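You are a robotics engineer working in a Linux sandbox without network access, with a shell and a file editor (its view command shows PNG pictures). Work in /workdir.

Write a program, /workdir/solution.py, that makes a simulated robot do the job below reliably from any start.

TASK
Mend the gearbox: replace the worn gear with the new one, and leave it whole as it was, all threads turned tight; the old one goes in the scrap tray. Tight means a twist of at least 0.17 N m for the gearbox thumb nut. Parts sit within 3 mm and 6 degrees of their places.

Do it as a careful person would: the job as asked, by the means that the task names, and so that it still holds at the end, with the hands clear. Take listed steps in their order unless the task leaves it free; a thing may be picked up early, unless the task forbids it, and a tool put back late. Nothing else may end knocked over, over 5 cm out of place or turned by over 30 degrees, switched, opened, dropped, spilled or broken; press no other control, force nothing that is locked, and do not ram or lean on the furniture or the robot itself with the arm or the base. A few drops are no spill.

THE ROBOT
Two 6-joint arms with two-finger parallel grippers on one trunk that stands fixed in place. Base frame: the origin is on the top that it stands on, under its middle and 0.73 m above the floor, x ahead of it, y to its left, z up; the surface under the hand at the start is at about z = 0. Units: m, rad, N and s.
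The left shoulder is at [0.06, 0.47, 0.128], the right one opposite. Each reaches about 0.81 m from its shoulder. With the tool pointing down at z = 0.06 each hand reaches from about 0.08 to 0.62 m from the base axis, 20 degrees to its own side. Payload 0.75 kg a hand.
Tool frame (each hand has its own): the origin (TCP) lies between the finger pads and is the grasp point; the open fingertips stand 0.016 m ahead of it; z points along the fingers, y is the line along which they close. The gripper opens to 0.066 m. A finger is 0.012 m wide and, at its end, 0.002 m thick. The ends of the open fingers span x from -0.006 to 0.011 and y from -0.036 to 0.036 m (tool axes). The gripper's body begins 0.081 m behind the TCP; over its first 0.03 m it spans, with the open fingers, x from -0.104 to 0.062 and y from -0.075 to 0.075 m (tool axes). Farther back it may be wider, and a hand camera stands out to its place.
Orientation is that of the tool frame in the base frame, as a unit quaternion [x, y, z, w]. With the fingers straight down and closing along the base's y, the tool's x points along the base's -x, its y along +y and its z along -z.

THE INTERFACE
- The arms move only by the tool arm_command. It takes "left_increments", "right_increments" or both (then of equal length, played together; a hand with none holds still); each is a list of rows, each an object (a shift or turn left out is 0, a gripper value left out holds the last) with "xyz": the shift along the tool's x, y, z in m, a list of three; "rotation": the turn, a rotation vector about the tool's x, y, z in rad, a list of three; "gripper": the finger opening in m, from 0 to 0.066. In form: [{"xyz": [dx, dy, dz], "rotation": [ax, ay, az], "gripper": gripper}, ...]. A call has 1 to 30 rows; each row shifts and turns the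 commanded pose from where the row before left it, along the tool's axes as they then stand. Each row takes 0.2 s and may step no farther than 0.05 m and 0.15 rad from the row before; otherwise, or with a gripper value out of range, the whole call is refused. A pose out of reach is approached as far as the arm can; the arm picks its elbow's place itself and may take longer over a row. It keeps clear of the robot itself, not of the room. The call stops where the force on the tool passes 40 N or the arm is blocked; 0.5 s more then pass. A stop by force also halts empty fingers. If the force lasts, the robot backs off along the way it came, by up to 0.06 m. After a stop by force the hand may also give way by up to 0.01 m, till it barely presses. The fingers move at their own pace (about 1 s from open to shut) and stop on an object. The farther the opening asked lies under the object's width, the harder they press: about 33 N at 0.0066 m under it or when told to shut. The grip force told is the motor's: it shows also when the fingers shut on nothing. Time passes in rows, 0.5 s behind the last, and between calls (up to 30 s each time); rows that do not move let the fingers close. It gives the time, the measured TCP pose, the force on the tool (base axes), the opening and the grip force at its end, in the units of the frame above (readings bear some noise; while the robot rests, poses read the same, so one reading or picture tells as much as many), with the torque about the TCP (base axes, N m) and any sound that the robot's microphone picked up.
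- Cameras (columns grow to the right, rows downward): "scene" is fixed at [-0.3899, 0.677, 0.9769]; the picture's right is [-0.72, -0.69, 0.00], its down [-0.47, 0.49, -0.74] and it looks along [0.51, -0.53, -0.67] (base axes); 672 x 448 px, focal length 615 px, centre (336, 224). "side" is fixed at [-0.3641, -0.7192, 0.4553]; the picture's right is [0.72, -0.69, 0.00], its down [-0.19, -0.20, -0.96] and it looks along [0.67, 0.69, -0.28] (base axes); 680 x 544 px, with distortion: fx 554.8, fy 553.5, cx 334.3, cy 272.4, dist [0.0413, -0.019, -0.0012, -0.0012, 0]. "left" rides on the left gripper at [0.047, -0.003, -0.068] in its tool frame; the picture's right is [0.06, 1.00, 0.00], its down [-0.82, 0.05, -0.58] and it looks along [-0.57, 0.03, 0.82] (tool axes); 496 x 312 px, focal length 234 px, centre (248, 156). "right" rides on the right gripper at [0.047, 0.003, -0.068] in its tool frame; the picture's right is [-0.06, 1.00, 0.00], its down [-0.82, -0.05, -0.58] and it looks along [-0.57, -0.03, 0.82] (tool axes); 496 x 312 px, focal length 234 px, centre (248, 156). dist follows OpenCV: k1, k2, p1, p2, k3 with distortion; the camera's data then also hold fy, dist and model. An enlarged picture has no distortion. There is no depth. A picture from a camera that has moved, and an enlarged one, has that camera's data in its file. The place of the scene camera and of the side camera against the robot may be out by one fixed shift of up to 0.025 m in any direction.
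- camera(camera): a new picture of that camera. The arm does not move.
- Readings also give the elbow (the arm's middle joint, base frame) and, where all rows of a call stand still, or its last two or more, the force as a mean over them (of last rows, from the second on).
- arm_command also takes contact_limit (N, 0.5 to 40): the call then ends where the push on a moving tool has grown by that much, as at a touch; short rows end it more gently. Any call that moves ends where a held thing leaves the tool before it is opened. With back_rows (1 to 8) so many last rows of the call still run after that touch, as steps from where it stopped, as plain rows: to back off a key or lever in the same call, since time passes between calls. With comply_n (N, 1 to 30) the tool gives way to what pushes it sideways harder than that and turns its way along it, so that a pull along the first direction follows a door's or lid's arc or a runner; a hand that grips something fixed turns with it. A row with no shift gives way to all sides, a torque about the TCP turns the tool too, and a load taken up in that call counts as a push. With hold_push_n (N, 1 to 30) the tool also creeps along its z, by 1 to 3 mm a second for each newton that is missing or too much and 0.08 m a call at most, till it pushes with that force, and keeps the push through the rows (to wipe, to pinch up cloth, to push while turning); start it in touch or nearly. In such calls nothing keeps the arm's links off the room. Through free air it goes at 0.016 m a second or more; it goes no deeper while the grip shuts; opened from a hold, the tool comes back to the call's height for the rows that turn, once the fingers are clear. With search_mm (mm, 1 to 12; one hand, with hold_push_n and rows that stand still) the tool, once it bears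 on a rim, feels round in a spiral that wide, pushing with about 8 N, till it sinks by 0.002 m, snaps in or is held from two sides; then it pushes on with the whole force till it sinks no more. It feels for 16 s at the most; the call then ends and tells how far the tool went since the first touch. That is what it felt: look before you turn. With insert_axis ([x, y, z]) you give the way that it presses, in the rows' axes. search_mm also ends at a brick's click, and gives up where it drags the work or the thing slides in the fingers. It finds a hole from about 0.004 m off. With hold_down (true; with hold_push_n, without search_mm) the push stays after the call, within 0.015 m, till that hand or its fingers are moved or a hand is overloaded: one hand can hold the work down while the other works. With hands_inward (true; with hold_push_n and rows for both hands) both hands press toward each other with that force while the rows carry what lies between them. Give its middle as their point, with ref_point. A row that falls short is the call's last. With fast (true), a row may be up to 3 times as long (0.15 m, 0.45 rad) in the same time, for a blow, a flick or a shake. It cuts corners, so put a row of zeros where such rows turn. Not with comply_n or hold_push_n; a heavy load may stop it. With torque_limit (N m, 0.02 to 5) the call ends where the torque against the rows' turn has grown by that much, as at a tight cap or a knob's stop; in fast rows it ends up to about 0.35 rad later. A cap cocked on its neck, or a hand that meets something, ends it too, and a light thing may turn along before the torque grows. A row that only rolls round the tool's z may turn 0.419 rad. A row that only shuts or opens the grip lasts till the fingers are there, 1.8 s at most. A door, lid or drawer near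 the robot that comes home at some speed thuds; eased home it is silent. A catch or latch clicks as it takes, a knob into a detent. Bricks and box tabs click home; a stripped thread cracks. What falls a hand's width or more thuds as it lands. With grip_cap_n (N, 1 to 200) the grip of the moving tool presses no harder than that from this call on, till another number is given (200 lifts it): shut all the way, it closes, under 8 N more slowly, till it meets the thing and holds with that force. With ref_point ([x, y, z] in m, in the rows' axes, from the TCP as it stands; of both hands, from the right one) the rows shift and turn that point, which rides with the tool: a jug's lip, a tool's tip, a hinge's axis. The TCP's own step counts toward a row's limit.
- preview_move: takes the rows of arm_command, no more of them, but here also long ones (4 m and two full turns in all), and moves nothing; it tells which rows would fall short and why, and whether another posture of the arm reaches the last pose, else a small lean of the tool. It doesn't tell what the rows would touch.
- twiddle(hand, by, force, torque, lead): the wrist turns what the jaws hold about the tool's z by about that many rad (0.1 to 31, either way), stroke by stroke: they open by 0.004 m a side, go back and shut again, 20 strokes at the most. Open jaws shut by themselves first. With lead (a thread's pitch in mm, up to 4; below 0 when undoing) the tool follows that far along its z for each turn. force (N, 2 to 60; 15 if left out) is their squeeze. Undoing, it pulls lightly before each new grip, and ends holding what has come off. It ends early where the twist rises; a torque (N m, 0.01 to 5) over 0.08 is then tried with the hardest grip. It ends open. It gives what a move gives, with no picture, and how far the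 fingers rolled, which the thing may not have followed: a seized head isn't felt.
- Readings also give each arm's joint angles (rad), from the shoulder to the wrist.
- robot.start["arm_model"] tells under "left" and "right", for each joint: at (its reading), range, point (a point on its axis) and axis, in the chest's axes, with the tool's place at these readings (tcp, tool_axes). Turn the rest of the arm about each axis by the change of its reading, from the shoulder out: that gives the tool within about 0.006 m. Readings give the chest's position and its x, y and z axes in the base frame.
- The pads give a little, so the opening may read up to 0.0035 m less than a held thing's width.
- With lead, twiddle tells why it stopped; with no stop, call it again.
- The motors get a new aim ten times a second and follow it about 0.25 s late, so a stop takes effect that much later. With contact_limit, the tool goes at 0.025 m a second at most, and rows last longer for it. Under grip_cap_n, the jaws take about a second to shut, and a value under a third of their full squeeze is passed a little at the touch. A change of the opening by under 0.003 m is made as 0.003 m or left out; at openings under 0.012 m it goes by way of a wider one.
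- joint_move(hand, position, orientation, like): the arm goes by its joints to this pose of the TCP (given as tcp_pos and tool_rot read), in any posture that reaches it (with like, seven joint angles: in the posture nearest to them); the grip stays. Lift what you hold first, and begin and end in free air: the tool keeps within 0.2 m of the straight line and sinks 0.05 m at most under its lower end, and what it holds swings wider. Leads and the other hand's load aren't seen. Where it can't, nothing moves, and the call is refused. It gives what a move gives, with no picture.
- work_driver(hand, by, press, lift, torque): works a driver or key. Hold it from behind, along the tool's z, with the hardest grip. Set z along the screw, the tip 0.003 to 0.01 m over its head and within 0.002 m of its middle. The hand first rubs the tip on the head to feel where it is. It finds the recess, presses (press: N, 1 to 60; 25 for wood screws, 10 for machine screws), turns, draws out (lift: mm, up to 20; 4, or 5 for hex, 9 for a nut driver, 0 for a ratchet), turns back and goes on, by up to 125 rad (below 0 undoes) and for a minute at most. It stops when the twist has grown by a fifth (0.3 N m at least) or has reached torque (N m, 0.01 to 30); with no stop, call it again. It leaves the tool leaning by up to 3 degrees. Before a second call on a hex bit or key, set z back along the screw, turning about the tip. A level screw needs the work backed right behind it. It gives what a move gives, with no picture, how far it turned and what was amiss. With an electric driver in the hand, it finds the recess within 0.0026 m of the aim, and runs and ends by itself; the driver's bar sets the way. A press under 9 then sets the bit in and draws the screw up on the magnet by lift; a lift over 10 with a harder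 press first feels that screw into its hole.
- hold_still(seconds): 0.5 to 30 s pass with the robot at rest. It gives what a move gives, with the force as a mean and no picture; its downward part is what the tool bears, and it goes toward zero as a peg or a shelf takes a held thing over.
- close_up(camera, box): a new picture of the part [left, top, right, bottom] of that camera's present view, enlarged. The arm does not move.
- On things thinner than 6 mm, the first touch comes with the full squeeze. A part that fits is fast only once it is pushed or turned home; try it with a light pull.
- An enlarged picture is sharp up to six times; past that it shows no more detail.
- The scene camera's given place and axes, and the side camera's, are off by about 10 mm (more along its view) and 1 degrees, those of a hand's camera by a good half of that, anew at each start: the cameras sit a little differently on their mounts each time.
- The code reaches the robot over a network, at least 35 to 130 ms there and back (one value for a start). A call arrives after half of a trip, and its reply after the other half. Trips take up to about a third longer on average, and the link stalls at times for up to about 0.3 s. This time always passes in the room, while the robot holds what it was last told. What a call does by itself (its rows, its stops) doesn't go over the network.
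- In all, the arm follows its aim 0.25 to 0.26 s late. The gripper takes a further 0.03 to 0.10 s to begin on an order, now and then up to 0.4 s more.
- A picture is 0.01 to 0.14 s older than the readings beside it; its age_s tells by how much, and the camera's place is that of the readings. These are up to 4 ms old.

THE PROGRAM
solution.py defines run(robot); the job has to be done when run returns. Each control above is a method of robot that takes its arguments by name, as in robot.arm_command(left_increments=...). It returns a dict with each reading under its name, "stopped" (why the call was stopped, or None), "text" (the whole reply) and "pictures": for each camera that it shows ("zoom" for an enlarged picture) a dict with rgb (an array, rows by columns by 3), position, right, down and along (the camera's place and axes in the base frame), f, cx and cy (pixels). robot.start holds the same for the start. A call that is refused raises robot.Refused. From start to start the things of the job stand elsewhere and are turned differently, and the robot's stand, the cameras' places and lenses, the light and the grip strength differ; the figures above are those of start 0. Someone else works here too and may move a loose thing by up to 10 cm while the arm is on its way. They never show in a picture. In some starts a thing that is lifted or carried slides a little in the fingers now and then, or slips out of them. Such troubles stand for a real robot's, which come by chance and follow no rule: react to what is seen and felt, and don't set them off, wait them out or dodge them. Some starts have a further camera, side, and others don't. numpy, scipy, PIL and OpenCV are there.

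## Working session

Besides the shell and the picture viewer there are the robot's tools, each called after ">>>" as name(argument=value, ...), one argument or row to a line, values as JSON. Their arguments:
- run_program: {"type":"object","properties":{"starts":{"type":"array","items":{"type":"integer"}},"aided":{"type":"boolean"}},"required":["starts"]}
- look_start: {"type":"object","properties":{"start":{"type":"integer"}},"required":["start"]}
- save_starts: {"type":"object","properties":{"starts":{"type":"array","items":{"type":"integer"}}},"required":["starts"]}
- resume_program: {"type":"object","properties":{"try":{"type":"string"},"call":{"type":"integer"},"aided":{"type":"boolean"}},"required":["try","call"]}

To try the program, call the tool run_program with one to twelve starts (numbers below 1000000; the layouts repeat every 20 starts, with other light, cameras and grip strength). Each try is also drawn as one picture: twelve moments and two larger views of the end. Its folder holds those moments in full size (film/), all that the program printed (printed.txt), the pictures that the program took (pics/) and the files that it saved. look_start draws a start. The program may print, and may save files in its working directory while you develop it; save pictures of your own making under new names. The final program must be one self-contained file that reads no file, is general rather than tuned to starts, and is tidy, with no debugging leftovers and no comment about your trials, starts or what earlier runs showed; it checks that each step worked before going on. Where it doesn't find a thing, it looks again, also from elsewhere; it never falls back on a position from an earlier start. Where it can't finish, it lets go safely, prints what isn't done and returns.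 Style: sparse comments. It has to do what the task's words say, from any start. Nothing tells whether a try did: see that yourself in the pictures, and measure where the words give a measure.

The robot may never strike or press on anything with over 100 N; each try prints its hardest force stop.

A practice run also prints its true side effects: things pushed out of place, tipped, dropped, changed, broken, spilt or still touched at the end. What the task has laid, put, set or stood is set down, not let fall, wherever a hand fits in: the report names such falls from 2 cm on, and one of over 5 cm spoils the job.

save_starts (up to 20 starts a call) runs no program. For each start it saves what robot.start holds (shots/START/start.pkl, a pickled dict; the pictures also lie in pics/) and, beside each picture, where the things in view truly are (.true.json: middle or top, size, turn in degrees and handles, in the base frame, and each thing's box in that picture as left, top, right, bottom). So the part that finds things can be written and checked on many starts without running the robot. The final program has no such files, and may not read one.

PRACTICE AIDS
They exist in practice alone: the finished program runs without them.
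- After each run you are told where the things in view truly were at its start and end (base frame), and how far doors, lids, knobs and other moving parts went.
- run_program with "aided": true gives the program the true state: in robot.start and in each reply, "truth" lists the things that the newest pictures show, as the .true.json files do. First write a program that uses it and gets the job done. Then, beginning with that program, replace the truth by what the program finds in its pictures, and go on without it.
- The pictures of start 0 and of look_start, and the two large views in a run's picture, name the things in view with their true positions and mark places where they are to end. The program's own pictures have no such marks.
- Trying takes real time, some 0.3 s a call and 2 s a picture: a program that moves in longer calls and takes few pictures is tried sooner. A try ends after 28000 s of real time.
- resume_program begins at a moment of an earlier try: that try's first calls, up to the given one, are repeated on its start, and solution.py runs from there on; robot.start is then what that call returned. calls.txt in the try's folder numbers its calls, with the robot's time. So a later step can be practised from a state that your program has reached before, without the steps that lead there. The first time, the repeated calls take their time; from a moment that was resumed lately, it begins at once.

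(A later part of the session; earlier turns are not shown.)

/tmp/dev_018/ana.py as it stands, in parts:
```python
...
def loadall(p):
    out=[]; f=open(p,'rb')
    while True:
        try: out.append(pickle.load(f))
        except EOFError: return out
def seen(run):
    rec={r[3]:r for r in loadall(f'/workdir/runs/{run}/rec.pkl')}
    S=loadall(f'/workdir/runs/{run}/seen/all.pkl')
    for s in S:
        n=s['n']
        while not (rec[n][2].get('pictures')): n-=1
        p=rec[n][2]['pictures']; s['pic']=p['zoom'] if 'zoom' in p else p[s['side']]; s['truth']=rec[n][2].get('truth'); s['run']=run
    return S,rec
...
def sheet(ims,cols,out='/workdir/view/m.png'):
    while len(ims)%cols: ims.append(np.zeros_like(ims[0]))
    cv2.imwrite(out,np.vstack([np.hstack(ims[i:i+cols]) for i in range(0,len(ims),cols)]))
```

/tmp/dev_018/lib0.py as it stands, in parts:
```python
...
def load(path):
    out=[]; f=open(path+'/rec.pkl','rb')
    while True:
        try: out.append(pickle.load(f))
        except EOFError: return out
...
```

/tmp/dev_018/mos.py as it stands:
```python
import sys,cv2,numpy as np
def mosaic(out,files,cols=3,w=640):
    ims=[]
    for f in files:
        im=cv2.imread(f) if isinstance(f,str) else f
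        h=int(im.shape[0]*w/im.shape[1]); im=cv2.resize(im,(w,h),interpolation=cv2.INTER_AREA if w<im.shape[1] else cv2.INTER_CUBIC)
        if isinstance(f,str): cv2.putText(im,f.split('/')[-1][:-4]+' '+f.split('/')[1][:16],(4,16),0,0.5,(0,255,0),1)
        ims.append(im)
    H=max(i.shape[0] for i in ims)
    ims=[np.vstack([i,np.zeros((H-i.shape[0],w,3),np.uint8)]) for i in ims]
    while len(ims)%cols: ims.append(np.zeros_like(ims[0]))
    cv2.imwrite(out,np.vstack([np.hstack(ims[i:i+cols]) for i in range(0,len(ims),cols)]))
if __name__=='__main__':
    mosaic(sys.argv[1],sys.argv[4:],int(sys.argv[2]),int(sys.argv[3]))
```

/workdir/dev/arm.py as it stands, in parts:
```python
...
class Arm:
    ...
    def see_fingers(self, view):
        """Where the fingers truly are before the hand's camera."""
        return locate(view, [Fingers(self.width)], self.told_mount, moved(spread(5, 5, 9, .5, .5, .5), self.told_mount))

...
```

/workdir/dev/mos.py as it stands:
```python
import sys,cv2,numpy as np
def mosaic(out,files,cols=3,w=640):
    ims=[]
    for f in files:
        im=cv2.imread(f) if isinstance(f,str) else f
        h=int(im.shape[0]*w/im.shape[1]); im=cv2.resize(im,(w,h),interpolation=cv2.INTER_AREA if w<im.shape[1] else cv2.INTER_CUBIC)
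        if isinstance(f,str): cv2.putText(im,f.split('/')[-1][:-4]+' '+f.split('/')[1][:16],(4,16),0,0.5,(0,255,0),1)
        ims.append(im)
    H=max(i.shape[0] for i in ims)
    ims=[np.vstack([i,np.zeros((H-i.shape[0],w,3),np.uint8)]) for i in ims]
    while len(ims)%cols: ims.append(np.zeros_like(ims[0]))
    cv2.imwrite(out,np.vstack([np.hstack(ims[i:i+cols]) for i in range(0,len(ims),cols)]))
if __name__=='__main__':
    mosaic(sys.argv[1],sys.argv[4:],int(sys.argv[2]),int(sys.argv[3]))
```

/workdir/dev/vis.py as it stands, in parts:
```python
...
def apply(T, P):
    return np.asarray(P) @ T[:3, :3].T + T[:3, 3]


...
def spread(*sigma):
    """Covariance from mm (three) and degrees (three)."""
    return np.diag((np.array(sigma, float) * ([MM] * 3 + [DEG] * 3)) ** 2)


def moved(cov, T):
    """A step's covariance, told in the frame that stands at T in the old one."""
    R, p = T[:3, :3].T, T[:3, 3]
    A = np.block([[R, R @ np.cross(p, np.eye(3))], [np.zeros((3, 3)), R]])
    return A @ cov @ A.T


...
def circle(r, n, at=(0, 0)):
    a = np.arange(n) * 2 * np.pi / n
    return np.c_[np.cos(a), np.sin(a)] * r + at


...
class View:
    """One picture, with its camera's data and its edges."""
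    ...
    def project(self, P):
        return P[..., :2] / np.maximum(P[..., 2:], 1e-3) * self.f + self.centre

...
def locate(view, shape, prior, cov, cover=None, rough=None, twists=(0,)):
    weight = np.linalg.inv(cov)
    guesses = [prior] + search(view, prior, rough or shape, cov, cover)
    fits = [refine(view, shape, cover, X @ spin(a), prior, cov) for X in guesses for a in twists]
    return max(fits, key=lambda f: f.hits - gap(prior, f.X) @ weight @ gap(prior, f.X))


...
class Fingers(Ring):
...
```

View /workdir/view/m.png

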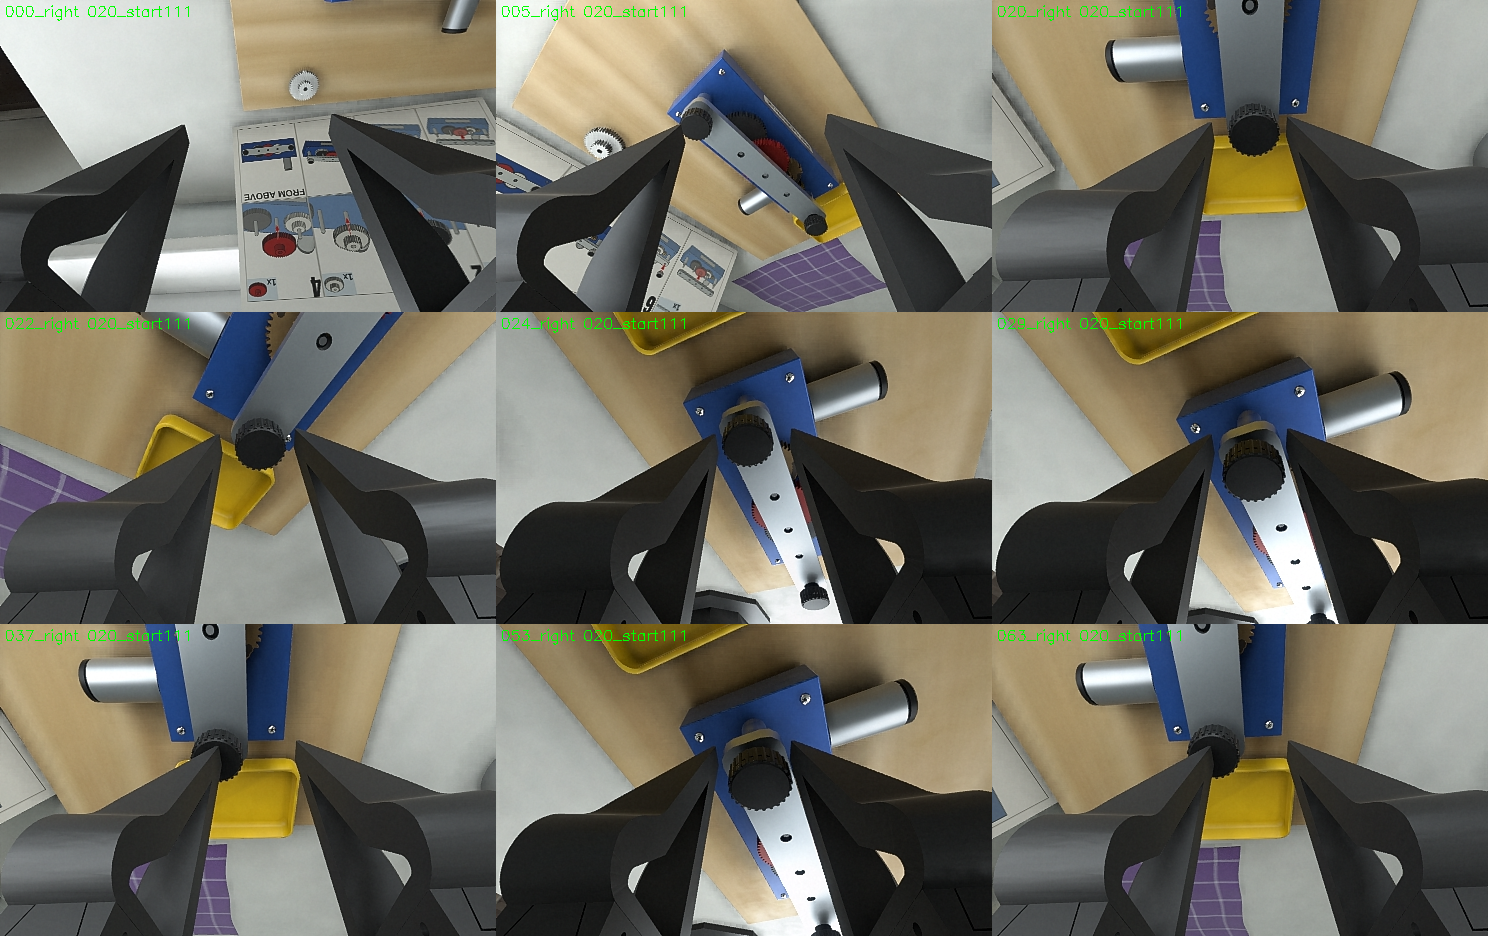

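>>> run_program(
  starts=[111,115],
  aided=true,
)

```text
start 111: the program ran to its end; ended at 46 s after 26 calls; force stops 0; side effects: none; picture: runs/021_start111/film.png
truly, at the start (base frame, m): output gear middle [0.275, -0.201, 0.048], turned -90.0 degrees; new gear middle [0.424, -0.291, 0.019], turned 83.0 degrees; middle gear middle [0.275, -0.165, 0.058], turned -90.0 degrees; bearing bridge middle [0.275, -0.165, 0.077], turned -90.0 degrees; gearbox thumb nut middle [0.275, -0.077, 0.089], turned -90.0 degrees; gearbox thumb nut middle [0.275, -0.253, 0.089], turned -90.0 degrees; worn gear middle [0.275, -0.129, 0.053], turned -90.0 degrees; scrap top [0.275, 0.013, 0.013], turned -90.0 degrees; gearbox case middle [0.3, -0.165, 0.049], turned -90.0 degrees; gearbox leaflet middle [0.579, -0.2, 0.133], turned -88.0 degrees; gearbox board middle [0.31, -0.165, 0.005], turned -90.0 degrees; dust cloth middle [0.451, 0.224, 0.001], its own corners [[0.318, 0.36, 0.002], [0.314, 0.1, 0.001], [0.577, 0.093, 0.001], [0.58, 0.353, 0.002]], 100% lying open
truly, at the end (base frame, m): output gear middle [0.288, -0.2, 0.048], turned -93.0 degrees; new gear middle [0.433, -0.293, 0.019], turned 82.0 degrees; middle gear middle [0.29, -0.164, 0.058], turned -92.0 degrees; bearing bridge middle [0.29, -0.164, 0.077], turned -92.0 degrees; gearbox thumb nut middle [0.294, -0.076, 0.089], turned -96.0 degrees; gearbox thumb nut middle [0.286, -0.252, 0.089], turned -92.0 degrees; worn gear middle [0.291, -0.128, 0.053], turned -92.0 degrees; scrap top [0.289, 0.014, 0.013], turned -91.0 degrees; gearbox case middle [0.315, -0.165, 0.049], turned -92.0 degrees; scrap tray middle [0.289, 0.014, 0.02], turned -91.0 degrees; gearbox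 board middle [0.321, -0.165, 0.005], turned -91.0 degrees; dust cloth middle [0.451, 0.224, 0.001], its own corners [[0.318, 0.36, 0.002], [0.314, 0.1, 0.001], [0.577, 0.093, 0.001], [0.58, 0.353, 0.002]], 100% lying open; gearbox leaflet middle [0.579, -0.2, 0.133], turned -88.0 degrees
stopped in row 8 (right hand): the held thing left the tool

start 115: the program ran to its end; ended at 60 s after 36 calls; force stops 1, the hardest at 41 N; side effects: gb bridge is still touched; picture: runs/021_start115/film.png
truly, at the start (base frame, m): output gear middle [0.325, -0.051, 0.048], turned -90.0 degrees; new gear middle [0.445, -0.183, 0.019], turned 161.0 degrees; middle gear middle [0.325, -0.015, 0.058], turned -90.0 degrees; bearing bridge middle [0.325, -0.015, 0.077], turned -90.0 degrees; gearbox thumb nut middle [0.325, 0.073, 0.089], turned -90.0 degrees; gearbox thumb nut middle [0.325, -0.103, 0.089], turned -90.0 degrees; worn gear middle [0.325, 0.021, 0.053], turned -90.0 degrees; scrap top [0.325, 0.163, 0.013], turned -90.0 degrees; gearbox case middle [0.35, -0.015, 0.049], turned -90.0 degrees; gearbox board middle [0.36, -0.015, 0.005], turned -90.0 degrees; scrap tray middle [0.325, 0.163, 0.02], turned -90.0 degrees; gearbox leaflet middle [0.632, -0.031, 0.133], turned -89.0 degrees; dust cloth middle [0.501, 0.374, 0.001], its own corners [[0.368, 0.51, 0.002], [0.364, 0.25, 0.001], [0.627, 0.243, 0.001], [0.63, 0.503, 0.002]], 100% lying open
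truly, at the end (base frame, m): output gear middle [0.325, -0.051, 0.048], turned -90.0 degrees; new gear middle [0.445, -0.183, 0.019], turned 161.0 degrees; middle gear middle [0.325, -0.015, 0.058], turned -90.0 degrees; bearing bridge middle [0.325, -0.015, 0.077], turned -90.0 degrees; gearbox thumb nut middle [0.325, 0.073, 0.089], turned -90.0 degrees; gearbox thumb nut middle [0.325, -0.103, 0.089], turned -90.0 degrees; worn gear middle [0.325, 0.021, 0.053], turned -90.0 degrees; scrap top [0.325, 0.163, 0.013], turned -90.0 degrees; gearbox case middle [0.35, -0.015, 0.049], turned -90.0 degrees; scrap tray middle [0.325, 0.163, 0.02], turned -90.0 degrees; gearbox board middle [0.36, -0.015, 0.005], turned -90.0 degrees; gearbox leaflet middle [0.632, -0.031, 0.133], turned -89.0 degrees; dust cloth middle [0.501, 0.374, 0.001], its own corners [[0.368, 0.51, 0.002], [0.364, 0.25, 0.001], [0.627, 0.243, 0.001], [0.63, 0.503, 0.002]], 100% lying open
stopped in row 3 (left hand): the force on the tool passed its limit at 41 N (the readings are from after the stop)
```

```bash
cd /workdir; cat runs/021_start111/log.txt | cut -c1-260; echo; echo; cat runs/021_start115/log.txt | cut -c1-260
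```

```text
=== STEP 0  call 0 clock 0.0 real 1
scene gearbox [ 0.2875 -0.1632] 0.5286657073725596
    went 4.7 10 [ 223.  -137.8  366.1    3.2 -237.7 -520.3] short [-3.8  0.1  0.2  3.3  2.3 -2.9] rest [0. 0. 0. 0. 0. 0.] play [ 3. 16.  7.  5.  7.  5.]
    went 7.5 11 [ 558.9  -91.4  452.5    2.8 -368.3  316. ] short [-2.4 -5.9 -2.   5.9  2.5  4.5] rest [0. 0. 0. 0. 0. 0.] play [ 3. 16.  7.  5.  7.  5.]
hand gearbox [ 0.2693 -0.1755] 0.6251836058492832
 look 005 r 7.5 0.68 328 surprise [ -6.3 -11.6   8.4   1.9  -0.9   0.1] at [-50.8 -73.5 177.8] G [ 269.3 -175.5    3.2] m [0. 0. 0. 0.]
candidates scrap tray [([0.287, 0.016], 2.13), ([0.266, 0.015], 1.24), ([0.308, 0.01], 1.05)]
    went 14.1 11 [-637.8   96.7 -200.2  -13.2  122.1  513.1] short [ 3.9 -4.1 -1.9 -3.5 -4.7 -8.3] rest [-2.1 -2.3 -1.6  5.   1.9  3.6] play [ 3.  12.7  6.8  5.7  6.7  5.3]
    went 17.8 15 [ 830.9  342.3 -269.4    3.8  -70.4  535.1] short [ -1.5 -14.4   1.5   4.4  -6.3  -3.8] rest [-3.   0.   0.2  2.8  1.6 -2.4] play [ 2.9 16.   7.   5.4  6.7  5.2]
 look 009 l 17.8 0.59 270 surprise [-18.8 -13.4  -3.7  -2.6  -0.9  -3.1] at [-21.6 282.2 174.7] G [ 274.5 -166.2    3.1] m [0. 0. 0. 0.]
candidates scrap tray [([0.274, 0.019], 1.74), ([0.295, 0.02], 0.93), ([0.273, 0.04], 0.88)]
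 see  009_scrap l 17.8 0.79 159 col 0.67 moved [-6.2 -2.1  6.3 -1.6  0.3 -0.6] at [274.5  12.1   2.8] tilt 1.6 [([0.275, 0.013, 0.02], 0)]
candidates new gear [([0.435, -0.289], 1.73), ([0.329, -0.2], 0.8), ([0.441, 0.192], 0.79)]
    went 23.9 16 [-861.3 -305.5  204.6  -32.1  109.4 -499.9] short [ 2.5  6.4 -1.5 -2.8 -1.8  4.8] rest [-4.3 -7.7  1.1  4.8 -1.9 -5.4] play [ 2.9 10.4  6.7  5.6  4.2  4.7]
    went 25.7 6 [ 170.2   26.6   77.2    0.7 -108.6 -449.1] short [-3.9  4.  -0.1 -4.5 -1.1  8.6] rest [ 1.2 -3.6 -2.7  3.3 -0.5 -3.4] play [ 2.7 12.   7.4  7.1  5.3  5.1]
 look 013 r 25.7 0.87 209 surprise [ 3.8  7.5  0.3 -0.8 -0.1 -0.1] at [  47.9 -174.6  181.2] G [ 280.2 -162.2    2.3] m [0.2 0.  0.  0. ]
candidates new gear [([0.425, -0.286], 1.8), ([0.328, -0.098], 0.81), ([0.419, -0.404], 0.71)]
 see  014_new r 25.7 0.80 152 col 1.00 moved [-0.6 -0.8  0.4 -0.4 -0.1 -1.1] at [ 426.3 -286.9    8.6] tilt 0.4 [([0.424, -0.291, 0.019], 0)]
=== STEP 1  call 14 clock 25.7 real 34
    went 31.6 14 [ 564.5  496.3 -464.1    6.1  -31.2  558.5] short [ 3.7 -6.6 -0.2  1.9 -3.2 -2.7] rest [-1.2 -2.1 -2.7  1.6 -1.   3.2] play [ 2.3 12.7  7.3  6.   5.5  3.9]
 look 016 r 31.6 0.88 103 surprise [-1.1 -2.4  1.   0.3  0.3 -0.1] at [  1.5  86.3 122.5] G [ 276.4 -163.1    0.7] m [-0.8 -0.3 -0.   0.1]
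 look 018 r 33.1 0.81 123 surprise [ 1.6 -1.7  0.   0.4  0.3  0. ] at [  0.9  84.5 123.5] G [ 275.9 -163.2    0.5] m [-0.9 -0.6 -0.   0.1]
 look 020 r 36.3 0.75 306 surprise [ 1.6  1.   0.2 -0.4  0.  -0. ] at [  2.5  85.6 123.9] G [ 275.5 -163.1    0.5] m [-2.5 -2.1  0.   0.2]
    settle right [-3.3  1.5 -0.6  0.6 -0.3  0. ]
    went 38.6 3 [0. 0. 0. 0. 0. 0.] short [-2.3 -7.4  2.4  2.8  5.1  3. ] rest [ 1.9 -6.8 -2.8  2.2 -2.4  1.1] play [ 2.4 11.5  7.4  6.2  4.6  3.6]
    settle right [-0.3 -1.6  2.6  0.1  0.2  0. ]
    went 39.8 3 [0. 0. 0. 0. 0. 0.] short [-1.7 -6.8  2.   4.2 -4.   1.7] rest [  0.1 -10.5  -1.5   2.2  -0.2   2.8] play [ 2.4 15.   8.1  6.2  3.3  2.6]
    settle right [ 0.1  0.3  2.3  0.6 -0.1 -0.1]
    went 41.6 6 [ -1.1  11.8  42.8   3.4 -63.3   1.4] short [-0.  -5.4  9.   4.  -5.3  1.2] rest [ -0.8 -12.8  -1.5   3.8  -1.9   3.6] play [ 3.  16.9  8.1  6.5  2.1  3.2]
 look 024 r 41.6 0.69 265 surprise [-0.5 -0.6  0.   0.3  0.1 -0.2] at [ 1.2 88.9 99.6] G [ 275.3 -163.1    0.5] m [-2.8 -2.8  0.   0.3]
 see  024_thumb r 41.6 0.51 100 col 1.00 moved [ 0.2  0.1  0.3 -0.   0.1  0.2] at [274.7 -75.   80.7] tilt 0.1 [([0.275, -0.077, 0.089], 0), ([0.275, -0.253, 0.089], 0)]
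NUT 0.0 seen -0.31
    settle right [-0.8 -0.5 -0.1  0.   0.1 -0. ]
    went 43.8 3 [0. 0. 0. 0. 0. 0.] short [-0.5  0.1  0.5  1.2  1.3 -1.4] rest [ -0.8 -15.    0.7   5.3  -3.3   4. ] play [ 3.  14.8  8.8  6.7  2.6  3.4]
    settle right [-0.2 -0.4 -0.3  0.1  0.  -0.1]
    STOP 46.3 stopped in row 8 (right hand): the held thing left the tool; the commanded pose is now the measured one


=== STEP 0  call 0 clock 0.0 real 1
scene gearbox [ 0.3304 -0.0198] 0.6319913473090633
    went 4.8 12 [ -605.1  -245.6   471.     -0.6  -237.4 -1363.5] short [  9.4   2.5  -3.6 -11.4   5.2   9.2] rest [0. 0. 0. 0. 0. 0.] play [ 3. 16.  7.  5.  7.  5.]
    went 7.8 12 [  94.1 -228.2  509.4   -0.8 -293.2  883.1] short [-1.  -5.6 -1.6  2.5  3.5  0.2] rest [0. 0. 0. 0. 0. 0.] play [ 3. 16.  7.  5.  7.  5.]
hand gearbox [ 0.3201 -0.0178] 0.5449726557904542
 look 005 r 7.8 0.59 283 surprise [-1.7 -1.2 -3.6  1.  -1.1  0.1] at [-49.5 -93.9 177.2] G [320.1 -17.8   2.2] m [0. 0. 0. 0.]
candidates scrap tray [([0.33, 0.157], 2.37), ([0.309, 0.157], 1.58), ([0.351, 0.158], 1.2)]
    went 15.1 15 [-767.1 -363.8  286.   -10.5   94.1  542.1] short [ 11.4   8.9  -7.5 -11.1  -0.7 -12.9] rest [-0.7 -2.5 -1.3  2.1  2.5  0.2] play [ 3.  18.6  6.8  5.3  6.5  5. ]
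    went 17.7 10 [ 590.4   42.2   82.    -9.1 -119.7  535.1] short [-10.1  -0.5  -4.3  12.3   1.5 -13.1] rest [ 8.2  1.2 -2.9 -9.6  3.7  7.8] play [ 2.8 14.8  6.6  3.7  6.3  4.5]
 look 009 l 17.7 0.75 216 surprise [-14.9  -4.8   8.7  -2.2   0.2   3. ] at [-54.6 260.2 178.6] G [321.3 -17.    2.2] m [0. 0. 0. 0.]
candidates scrap tray [([0.325, 0.164], 2.35), ([0.304, 0.164], 1.57), ([0.325, 0.185], 1.25)]
 see  009_scrap l 17.7 0.85 172 col 1.00 moved [-5.3 -2.8  7.  -0.7  0.3  0.2] at [326.6 158.    2.2] tilt 0.8 [([0.325, 0.163, 0.02], 0)]
candidates new gear [([0.448, -0.188], 1.77), ([0.512, 0.147], 0.81), ([0.373, -0.001], 0.81)]
    went 23.2 10 [-579.1   -4.2 -102.6  -21.6  114.6 -544.8] short [ 5.8 -1.6 -5.8 -6.1  0.2 12.4] rest [-0.1  0.9 -5.3 -3.7  4.5 -2.4] play [ 2.3 14.6  8.3  1.   6.2  2.9]
    went 25.6 9 [ 357.8  236.1 -143.8   -0.5  -87.9 -490.5] short [-6.3 -1.2 -0.2  3.7  5.1  8.2] rest [  8.8   3.   -5.4  -3.2   2.2 -10.7] play [ 2.5 16.7  9.8  9.7  6.3  4.7]
 look 013 r 25.6 0.71 130 surprise [ 3.7  1.1  0.7 -0.7  0.6 -0.1] at [  30.2 -234.3  179.5] G [326.  -17.    0.6] m [ 0.2 -0.  -0.   0. ]
candidates new gear [([0.446, -0.184], 1.8), ([0.509, -0.253], 0.7), ([0.469, -0.266], 0.7)]
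 see  014_new r 25.6 0.76 146 col 1.00 moved [ 0.3  0.2  0.7 -0.4  0.   2.4] at [ 445.5 -183.5    8.3] tilt 0.4 [([0.445, -0.183, 0.019], 0)]
=== STEP 1  call 14 clock 25.6 real 36
    went 31.3 9 [-368.3 -224.4  126.9   -1.2   93.   537.2] short [  5.6  -1.3  -1.5 -10.8  -4.2  -5. ] rest [ 3.8  2.4 -5.4 -1.7  4.3 -4.5] play [ 2.1 16.1  9.8  8.8  5.4  3.5]
    went 35.3 17 [ 713.8  647.2 -559.6    2.   -74.8  -18.3] short [-4.1 -6.2  9.2  7.4 -9.4 -6.8] rest [ 4.7  0.4 -7.2 -5.3  4.6  7.2] play [ 2.  14.2  8.8  1.8  6.2  1.4]
 look 017 l 35.3 0.76 278 surprise [1.7 0.2 2.1 0.4 0.3 0.2] at [ -0.2  87.4 125.3] G [325.6 -16.3   0.1] m [-0.1  0.  -0.   0. ]
 look 019 l 37.9 0.83 209 surprise [-5.5 -0.6  0.3  0.2 -0.1 -0.1] at [  1.4  86.8 127.4] G [325.6 -16.1  -0.1] m [-0.4  0.  -0.1  0. ]
 look 021 l 41.0 0.81 161 surprise [-0.3 -0.9 -0.   0.2  0.  -0.3] at [ -1.   83.8 127.5] G [325.7 -15.    0.1] m [-2.9 -2.2  0.   0.1]
    settle left [ 1.1  4.6 -4.  -0.5 -0.1  0. ]
    went 42.9 3 [0. 0. 0. 0. 0. 0.] short [ -4.4 -16.    5.7   3.9  -1.2  -3.2] rest [ 1.3 -3.8  0.3 -2.2  1.4  3.9] play [ 1.7 13.   8.3  3.5  4.6  1.8]
    settle left [ 0.5  1.6  6.  -0.7 -0.2  0.1]
    went 44.1 3 [0. 0. 0. 0. 0. 0.] short [ 1.  -0.1 -0.2 -0.7  0.4 -5.2] rest [ -1.5 -12.1   3.3  -0.8   0.9   1.7] play [ 2.8 20.   9.9  4.   4.9  2.1]
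    settle left [-0.2 -0.3  0.1 -0.  -0.  -0.4]
    went 45.9 6 [  0.6  15.4  41.5  -0.5 -57.4   1.7] short [ -0.1   9.7   5.9   4.9 -12.5   0.4] rest [ -1.1 -12.2   3.2  -1.    0.9  -0.9] play [ 2.6 20.1  9.9  3.9  4.9  2.3]
 look 025 l 45.9 0.79 141 surprise [-0.7 -0.1  0.4  0.3  0.1  0. ] at [  0.5  89.1 105.9] G [325.8 -15.1   0.1] m [-2.8 -2.4  0.   0. ]
 see  025_thumb l 45.9 0.46 88 col 1.00 moved [-0.  -0.2  0.2 -0.   0.1 -0.1] at [325.8  73.1  80.8] tilt 0.1 [([0.325, 0.073, 0.089], 0), ([0.325, -0.103, 0.089], 0)]
NUT 0.0 seen -0.16
    settle left [ 0.1 -1.1 -6.6 -0.1  0.3 -0. ]
    went 48.0 3 [0. 0. 0. 0. 0. 0.] short [ 0.5 14.9 -1.4  0.5 -3.5  3.5] rest [-1.1 -8.3  4.3  1.  -2.8 -0.7] play [ 2.6 23.6 10.1  2.7  6.2  2.5]
    settle left [ 0.  -0.6 -6.8  0.2  0.3  0.1]
    went 49.2 3 [0. 0. 0. 0. 0. 0.] short [ 0.3 12.4  2.1  1.  -2.8  2.8] rest [-1.1 -3.7  4.3  1.2 -4.7 -0.7] play [ 2.6 27.2 10.1  2.8  6.8  2.5]
    settle left [-0.6  0.3 -6.7  0.3  0.4  0.1]
    went 50.3 3 [0. 0. 0. 0. 0. 0.] short [ 0.  13.5  0.   1.8  0.   2.2] rest [-1.1 -0.3  4.3  1.6 -5.8  0.4] play [ 2.6 29.5 10.1  2.9  7.1  3.1]
    settle left [-0.6  0.3 -6.7  0.3  0.4  0.1]
    went 51.5 3 [0. 0. 0. 0. 0. 0.] short [ 0.  13.5  0.   1.8 -0.  -0.4] rest [-1.1  3.3  4.3  2.2 -5.8  1.2] play [ 2.6 31.8 10.1  3.   7.1  3.3]
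    settle left [-0.6  0.3 -6.7  0.3  0.4 -0. ]
    went 52.7 3 [0. 0. 0. 0. 0. 0.] short [ 1.3 12.9  0.9 -1.1 -0.8  0.2] rest [-1.1  6.9  4.3  2.8 -5.8  1. ] play [ 2.6 33.9 10.1  3.1  7.1  3.3]
    settle left [-0.7  0.3 -6.7  0.4  0.2 -0.1]
    went 54.0 3 [0. 0. 0. 0. 0. 0.] short [ 0.5 12.4  1.9  0.7 -2.3 -1.4] rest [-1.1 10.5  4.3  2.4 -5.8  1. ] play [ 2.6 35.8 10.1  3.   7.1  3.3]
    settle left [-0.7  0.3 -6.7  0.3  0.1 -0.1]
    went 55.2 3 [0. 0. 0. 0. 0. 0.] short [ 0.4 12.   2.8  0.8 -3.1 -1.5] rest [-1.1 13.8  4.3  2.7 -5.8  0.4] play [ 2.6 37.6 10.1  3.   7.1  3.6]
    settle left [-0.7  0.3 -6.6  0.6  0.3 -0.1]
    went 56.4 3 [0. 0. 0. 0. 0. 0.] short [ 0.7 12.4  2.2  0.6 -2.5 -1.3] rest [-1.1 17.5  6.   3.  -7.2 -0.1] play [ 2.6 39.6 10.4  3.1  7.4  3.8]
    settle left [-0.8  0.3 -6.6  0.6  0.2 -0.1]
    went 57.5 3 [0. 0. 0. 0. 0. 0.] short [ 2.  13.9 -0.4 -2.5  0.8  0.8] rest [-1.1 20.7  6.   3.2 -7.2 -0.6] play [ 2.6 41.3 10.4  3.1  7.4  3.9]
    settle left [-0.9  0.3 -6.6  0.8 -0.  -0.1]
    went 58.7 3 [0. 0. 0. 0. 0. 0.] short [ 1.  11.5  3.6 -0.2 -3.8 -0.6] rest [-1.1 24.4  6.   2.3 -7.2 -0.3] play [ 2.6 43.2 10.4  3.   7.4  3.8]
    settle left [-0.8  0.4 -6.7  0.4  0.2 -0.1]
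    STOP 59.8 stopped in row 3 (left hand): the force on the tool passed its limit at 41 N (the readings are from after the stop); the commanded pose is now the measured one
```

```bash
cd /workdir; cat dev/ana.py; cat > dev/fcheck.py <<'E'
import sys,glob,json,pickle
sys.path.insert(0,'/workdir/dev')
from vis import *
from PIL import Image
np.set_printoptions(precision=1,suppress=True,linewidth=200)
U=np.array([1e-3]*3+[np.pi/180]*3)
def pic(path):
    j=json.load(open(path[:-4]+'.json')); j['rgb']=np.array(Image.open(path).convert('RGB')); return j
if __name__=='__main__':
    print(json.load(open('runs/020_start111/pics/000_right.json')))
E
python3 dev/fcheck.py; ls runs/021_start111 runs/021_start111/seen; ls shots | head -30
```

```text
import sys,pickle; sys.path.insert(0,'/workdir/dev')
from job import *
def loadall(p):
    out=[]; f=open(p,'rb')
    while True:
        try: out.append(pickle.load(f))
        except EOFError: return out
def seen(run):
    rec={r[3]:r for r in loadall(f'/workdir/runs/{run}/rec.pkl')}
    S=loadall(f'/workdir/runs/{run}/seen/all.pkl')
    for s in S:
        n=s['n']
        while not (rec[n][2].get('pictures')): n-=1
        p=rec[n][2]['pictures']; s['pic']=p['zoom'] if 'zoom' in p else p[s['side']]; s['truth']=rec[n][2].get('truth'); s['run']=run
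    return S,rec
def crop(s,shape=None,X=None,size=600,span=.022,mid=(0,0,.01),gamma=.5,cover=True):
    v=View(s['pic']); X=s['X'] if X is None else X
    c=apply(s['X'],mid); u=v.project(c); k=size/2/(span/c[2]*v.f)
    M=np.array([[k,0,size/2-k*u[0]],[0,k,size/2-k*u[1]]])
    im=cv2.warpAffine(v.rgb[:,:,::-1],M,(size,size),flags=cv2.INTER_CUBIC); im=(255*(im/255.)**gamma).astype(np.uint8)
    if shape:
        E=visible(v,X,shape,finger_cover(s['fingers'],s['width']) if cover else None)
        for p in v.project(apply(X,E[:,:3])): cv2.circle(im,tuple(np.round((M@np.r_[p,1])*8).astype(int)),10,(0,255,0),-1,cv2.LINE_AA,3)
    cv2.putText(im,'%s %d'%(s['run'][:3],s['n']),(4,16),0,.5,(0,255,255),1)
    return im
def sheet(ims,cols,out='/workdir/view/m.png'):
    while len(ims)%cols: ims.append(np.zeros_like(ims[0]))
    cv2.imwrite(out,np.vstack([np.hstack(ims[i:i+cols]) for i in range(0,len(ims),cols)]))
{'position': [0.3014, -0.3658, 0.3605], 'right': [0.0561, 0.9984, -0.0056], 'down': [0.8216, -0.0429, 0.5685], 'along': [0.5673, -0.0366, -0.8227], 'f': 233.6, 'cx': 248.0, 'cy': 156.0, 'age_s': 0.02}
runs/021_start111:
calls.txt
cp_0.pkl
cp_1.pkl
film
film.png
log.txt
pics
printed.txt
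rec.pkl
seen
solution.py

runs/021_start111/seen:
005_look.jpg
009_look.jpg
009_scrap.jpg
013_look.jpg
014_new.jpg
016_look.jpg
018_look.jpg
020_look.jpg
024_look.jpg
024_thumb.jpg
all.pkl
0
1
10
11
12
13
14
15
16
17
18
19
2
3
4
5
6
7
8
9
```

```bash
cd /workdir; python3 dev/mos.py view/m.png 2 744 runs/021_start111/seen/020_look.jpg runs/021_start111/seen/024_look.jpg runs/021_start115/seen/021_look.jpg runs/021_start115/seen/025_look.jpg
```

```text
(no output)
```

View /workdir/view/m.png

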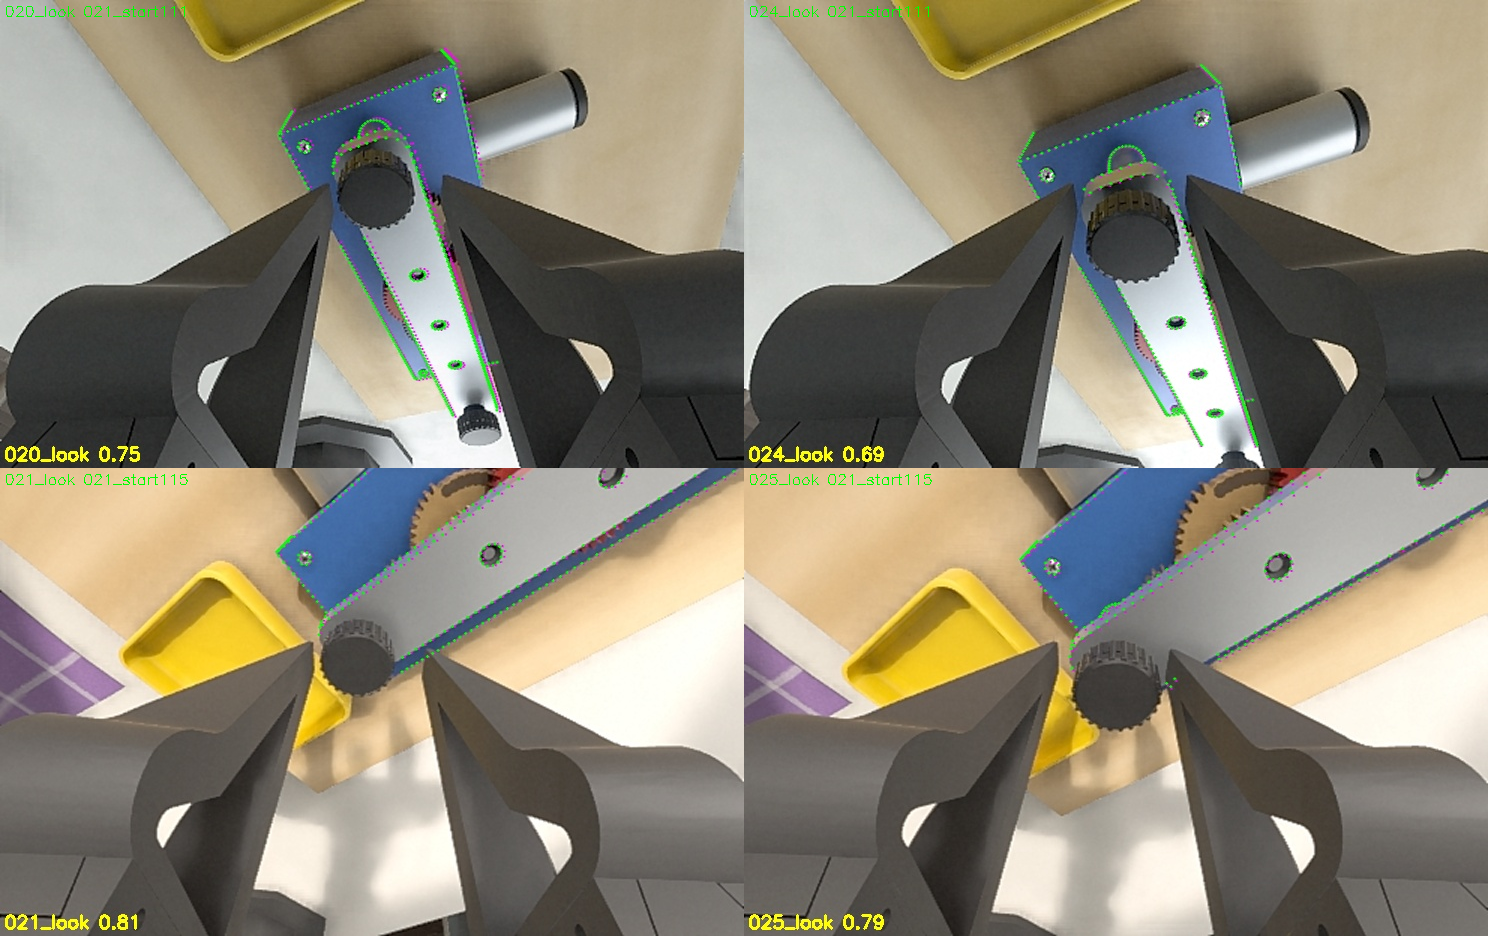

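```bash
cd /workdir; cat > dev/fcheck.py <<'E'
import sys,glob
sys.path.insert(0,'/workdir/dev')
from ana import *
np.set_printoptions(precision=1,suppress=True,linewidth=200)
U=np.array([1e-3]*3+[np.pi/180]*3)
def over(v,X,w,name):
    im=cv2.resize(v.rgb[:,:,::-1],None,fx=1.5,fy=1.5,interpolation=cv2.INTER_CUBIC); im=(255*(im/255.)**.6).astype(np.uint8)
    E=Fingers(w).samples
    for u in (v.project(apply(X,E[:,:3]))+.5)*1.5-.5: cv2.circle(im,tuple(np.round(u*8).astype(int)),7,(0,255,0),-1,cv2.LINE_AA,3)
    cv2.putText(im,name,(4,16),0,.5,(0,255,255),1)
    return im
if __name__=='__main__':
  ims=[]
  for run,side in(('021_start111','right'),('021_start115','left')):
    S,rec=seen(run); st=rec[None][2]
    class R: start=st
    a=Arm(R,side); print(run,side,a.finger_fit.share,gap(a.told_mount,a.finger_fit.X)/U, np.sqrt(np.diag(a.finger_fit.cov))/U)
    ims.append(over(a.lens,a.finger_fit.X,a.width,run))
    s=S[-2]; v=View(s['pic']); ims.append(over(v,s['fingers'],s['width'],str(s['n'])))
    for s in S:
        if s['side']==side and s['kind']=='look':
            a.width=s['width']; f=a.see_fingers(View(s['pic'])); print(s['n'],round(s['width'],4),round(f.share,2),gap(a.told_mount,f.X)/U, np.sqrt(np.diag(f.cov))/U)
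  sheet(ims,2)
E
python3 dev/fcheck.py
```

```text
021_start111 right 0.8489315288597066 [-9.   6.8  5.5 -0.1  0.5  0.8] [0.1 0.1 0.2 0.3 0.2 0.2]
5 0.066 0.88 [-12.7   3.8  15.8  -0.    0.4  -0.9] [0.1 0.1 0.3 0.3 0.2 0.2]
13 0.066 0.93 [-12.7   3.8  15.9  -0.    0.4  -0.9] [0.1 0.1 0.3 0.3 0.2 0.2]
16 0.034 0.88 [-12.1   3.8  14.7   0.1   0.2  -0.7] [0.2 0.1 0.4 0.3 0.2 0.3]
18 0.034 0.85 [-12.1   3.8  14.5  -0.    0.1  -0.7] [0.2 0.1 0.5 0.3 0.2 0.3]
20 0.034 0.83 [-12.1   3.8  14.6   0.    0.2  -0.7] [0.2 0.1 0.5 0.3 0.2 0.3]
24 0.034 0.81 [-12.    3.8  14.5  -0.    0.2  -0.8] [0.2 0.1 0.5 0.3 0.2 0.3]
021_start115 left 0.7197111924612432 [-4.4  1.2  2.3 -0.3  0.4  1.9] [0.1 0.1 0.2 0.3 0.2 0.2]
9 0.0661 0.89 [-8.3 -1.8 13.  -0.2  0.2  0.4] [0.1 0.1 0.3 0.3 0.2 0.2]
17 0.0338 0.82 [-7.5 -1.7 11.3 -0.2 -0.   0.6] [0.2 0.1 0.5 0.3 0.2 0.3]
19 0.0338 0.89 [-7.1 -1.9 10.4 -0.2 -0.1  0.4] [0.2 0.1 0.4 0.3 0.2 0.3]
21 0.0338 0.87 [-7.2 -1.8 10.5 -0.3  0.   0.4] [0.2 0.1 0.4 0.3 0.2 0.3]
25 0.0338 0.87 [-7.6 -1.8 11.6 -0.2  0.   0.4] [0.2 0.1 0.4 0.3 0.2 0.3]
```

View /workdir/view/m.png

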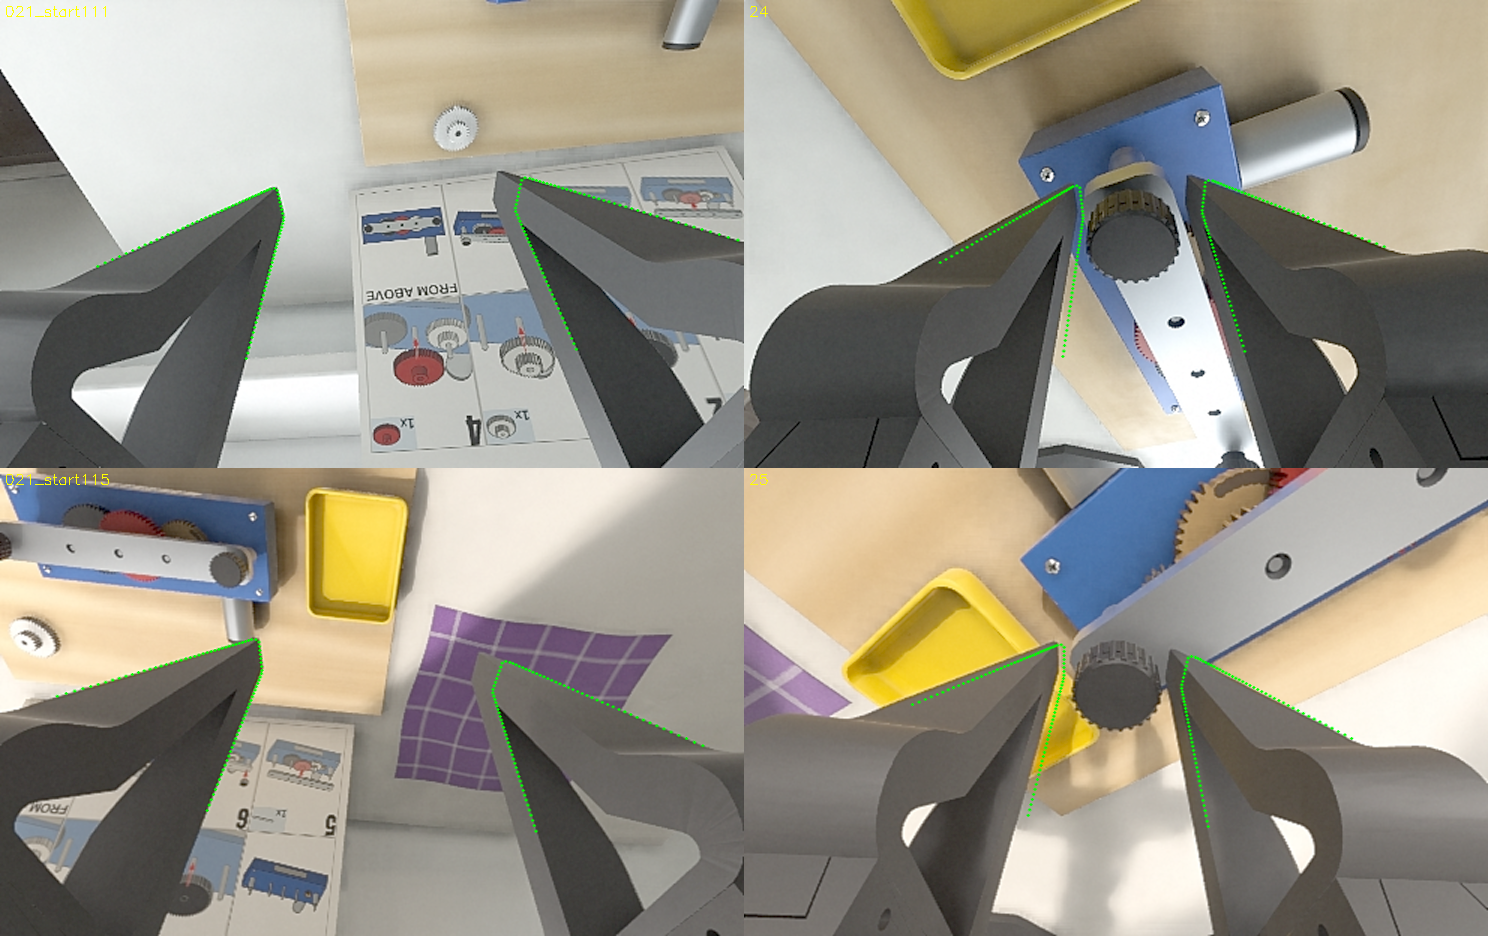

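```bash
cd /workdir; nproc; cat > dev/fstat.py <<'E'
import sys,glob,os
sys.path.insert(0,'/workdir/dev')
from ana import *
from multiprocessing import Pool
np.set_printoptions(precision=1,suppress=True,linewidth=200)
U=np.array([1e-3]*3+[np.pi/180]*3)
def one(run):
    rec=loadall(f'/workdir/runs/{run}/rec.pkl'); st=rec[0][2]; out=[]
    if st['clock']>1: return out
    class R: start=st
    for side in('left','right'):
        a=Arm(R,side); P=[(a.width,st['pictures'][side])]
        for n,k,r,i in rec[1:]:
            if n=='camera' and k['camera']==side and r[side+'_finger_force']<1: P.append((r[side+'_width'],r['pictures'][side]))
        wide=[p for p in P[1:] if p[0]>.06][:2]; nar=[p for p in P if .025<p[0]<.04][:3]
        if nar: out.append((run,side,a.told_mount,[P[0]]+wide+nar))
    return out
if __name__=='__main__':
    runs=[os.path.basename(os.path.dirname(p)) for p in sorted(glob.glob('/workdir/runs/*/rec.pkl')) if os.path.basename(os.path.dirname(p))>'014']
    with Pool(4) as p: D=sum(p.map(one,runs),[])
    pickle.dump(D,open('/workdir/dev/fingers.pkl','wb')); print(len(D))
    for run,side,told,P in D:
        s=''
        for w,p in P:
            f=locate(View(p),[Fingers(w)],told,moved(spread(5,5,9,.5,.5,.5),told)); s+=' | %2d %.2f %5.1f'%(w*1e3+.5,f.share,gap(told,f.X)[2]*1e3)
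        print(run,side[0],s)
E
python3 dev/fstat.py
```

```text
2multiprocessing.pool.RemoteTraceback: 
"""
Traceback (most recent call last):
  File "/workdir/dev/fstat.py", line 14, in one
    if n=='camera' and k['camera']==side and r[side+'_finger_force']<1: P.append((r[side+'_width'],r['pictures'][side]))
                                             ~^^^^^^^^^^^^^^^^^^^^^^
KeyError: 'left_finger_force'
"""

The above exception was the direct cause of the following exception:

Traceback (most recent call last):
  File "/workdir/dev/fstat.py", line 20, in <module>
    with Pool(4) as p: D=sum(p.map(one,runs),[])
                             ~~~~~^^^^^^^^^^
KeyError: 'left_finger_force'
```

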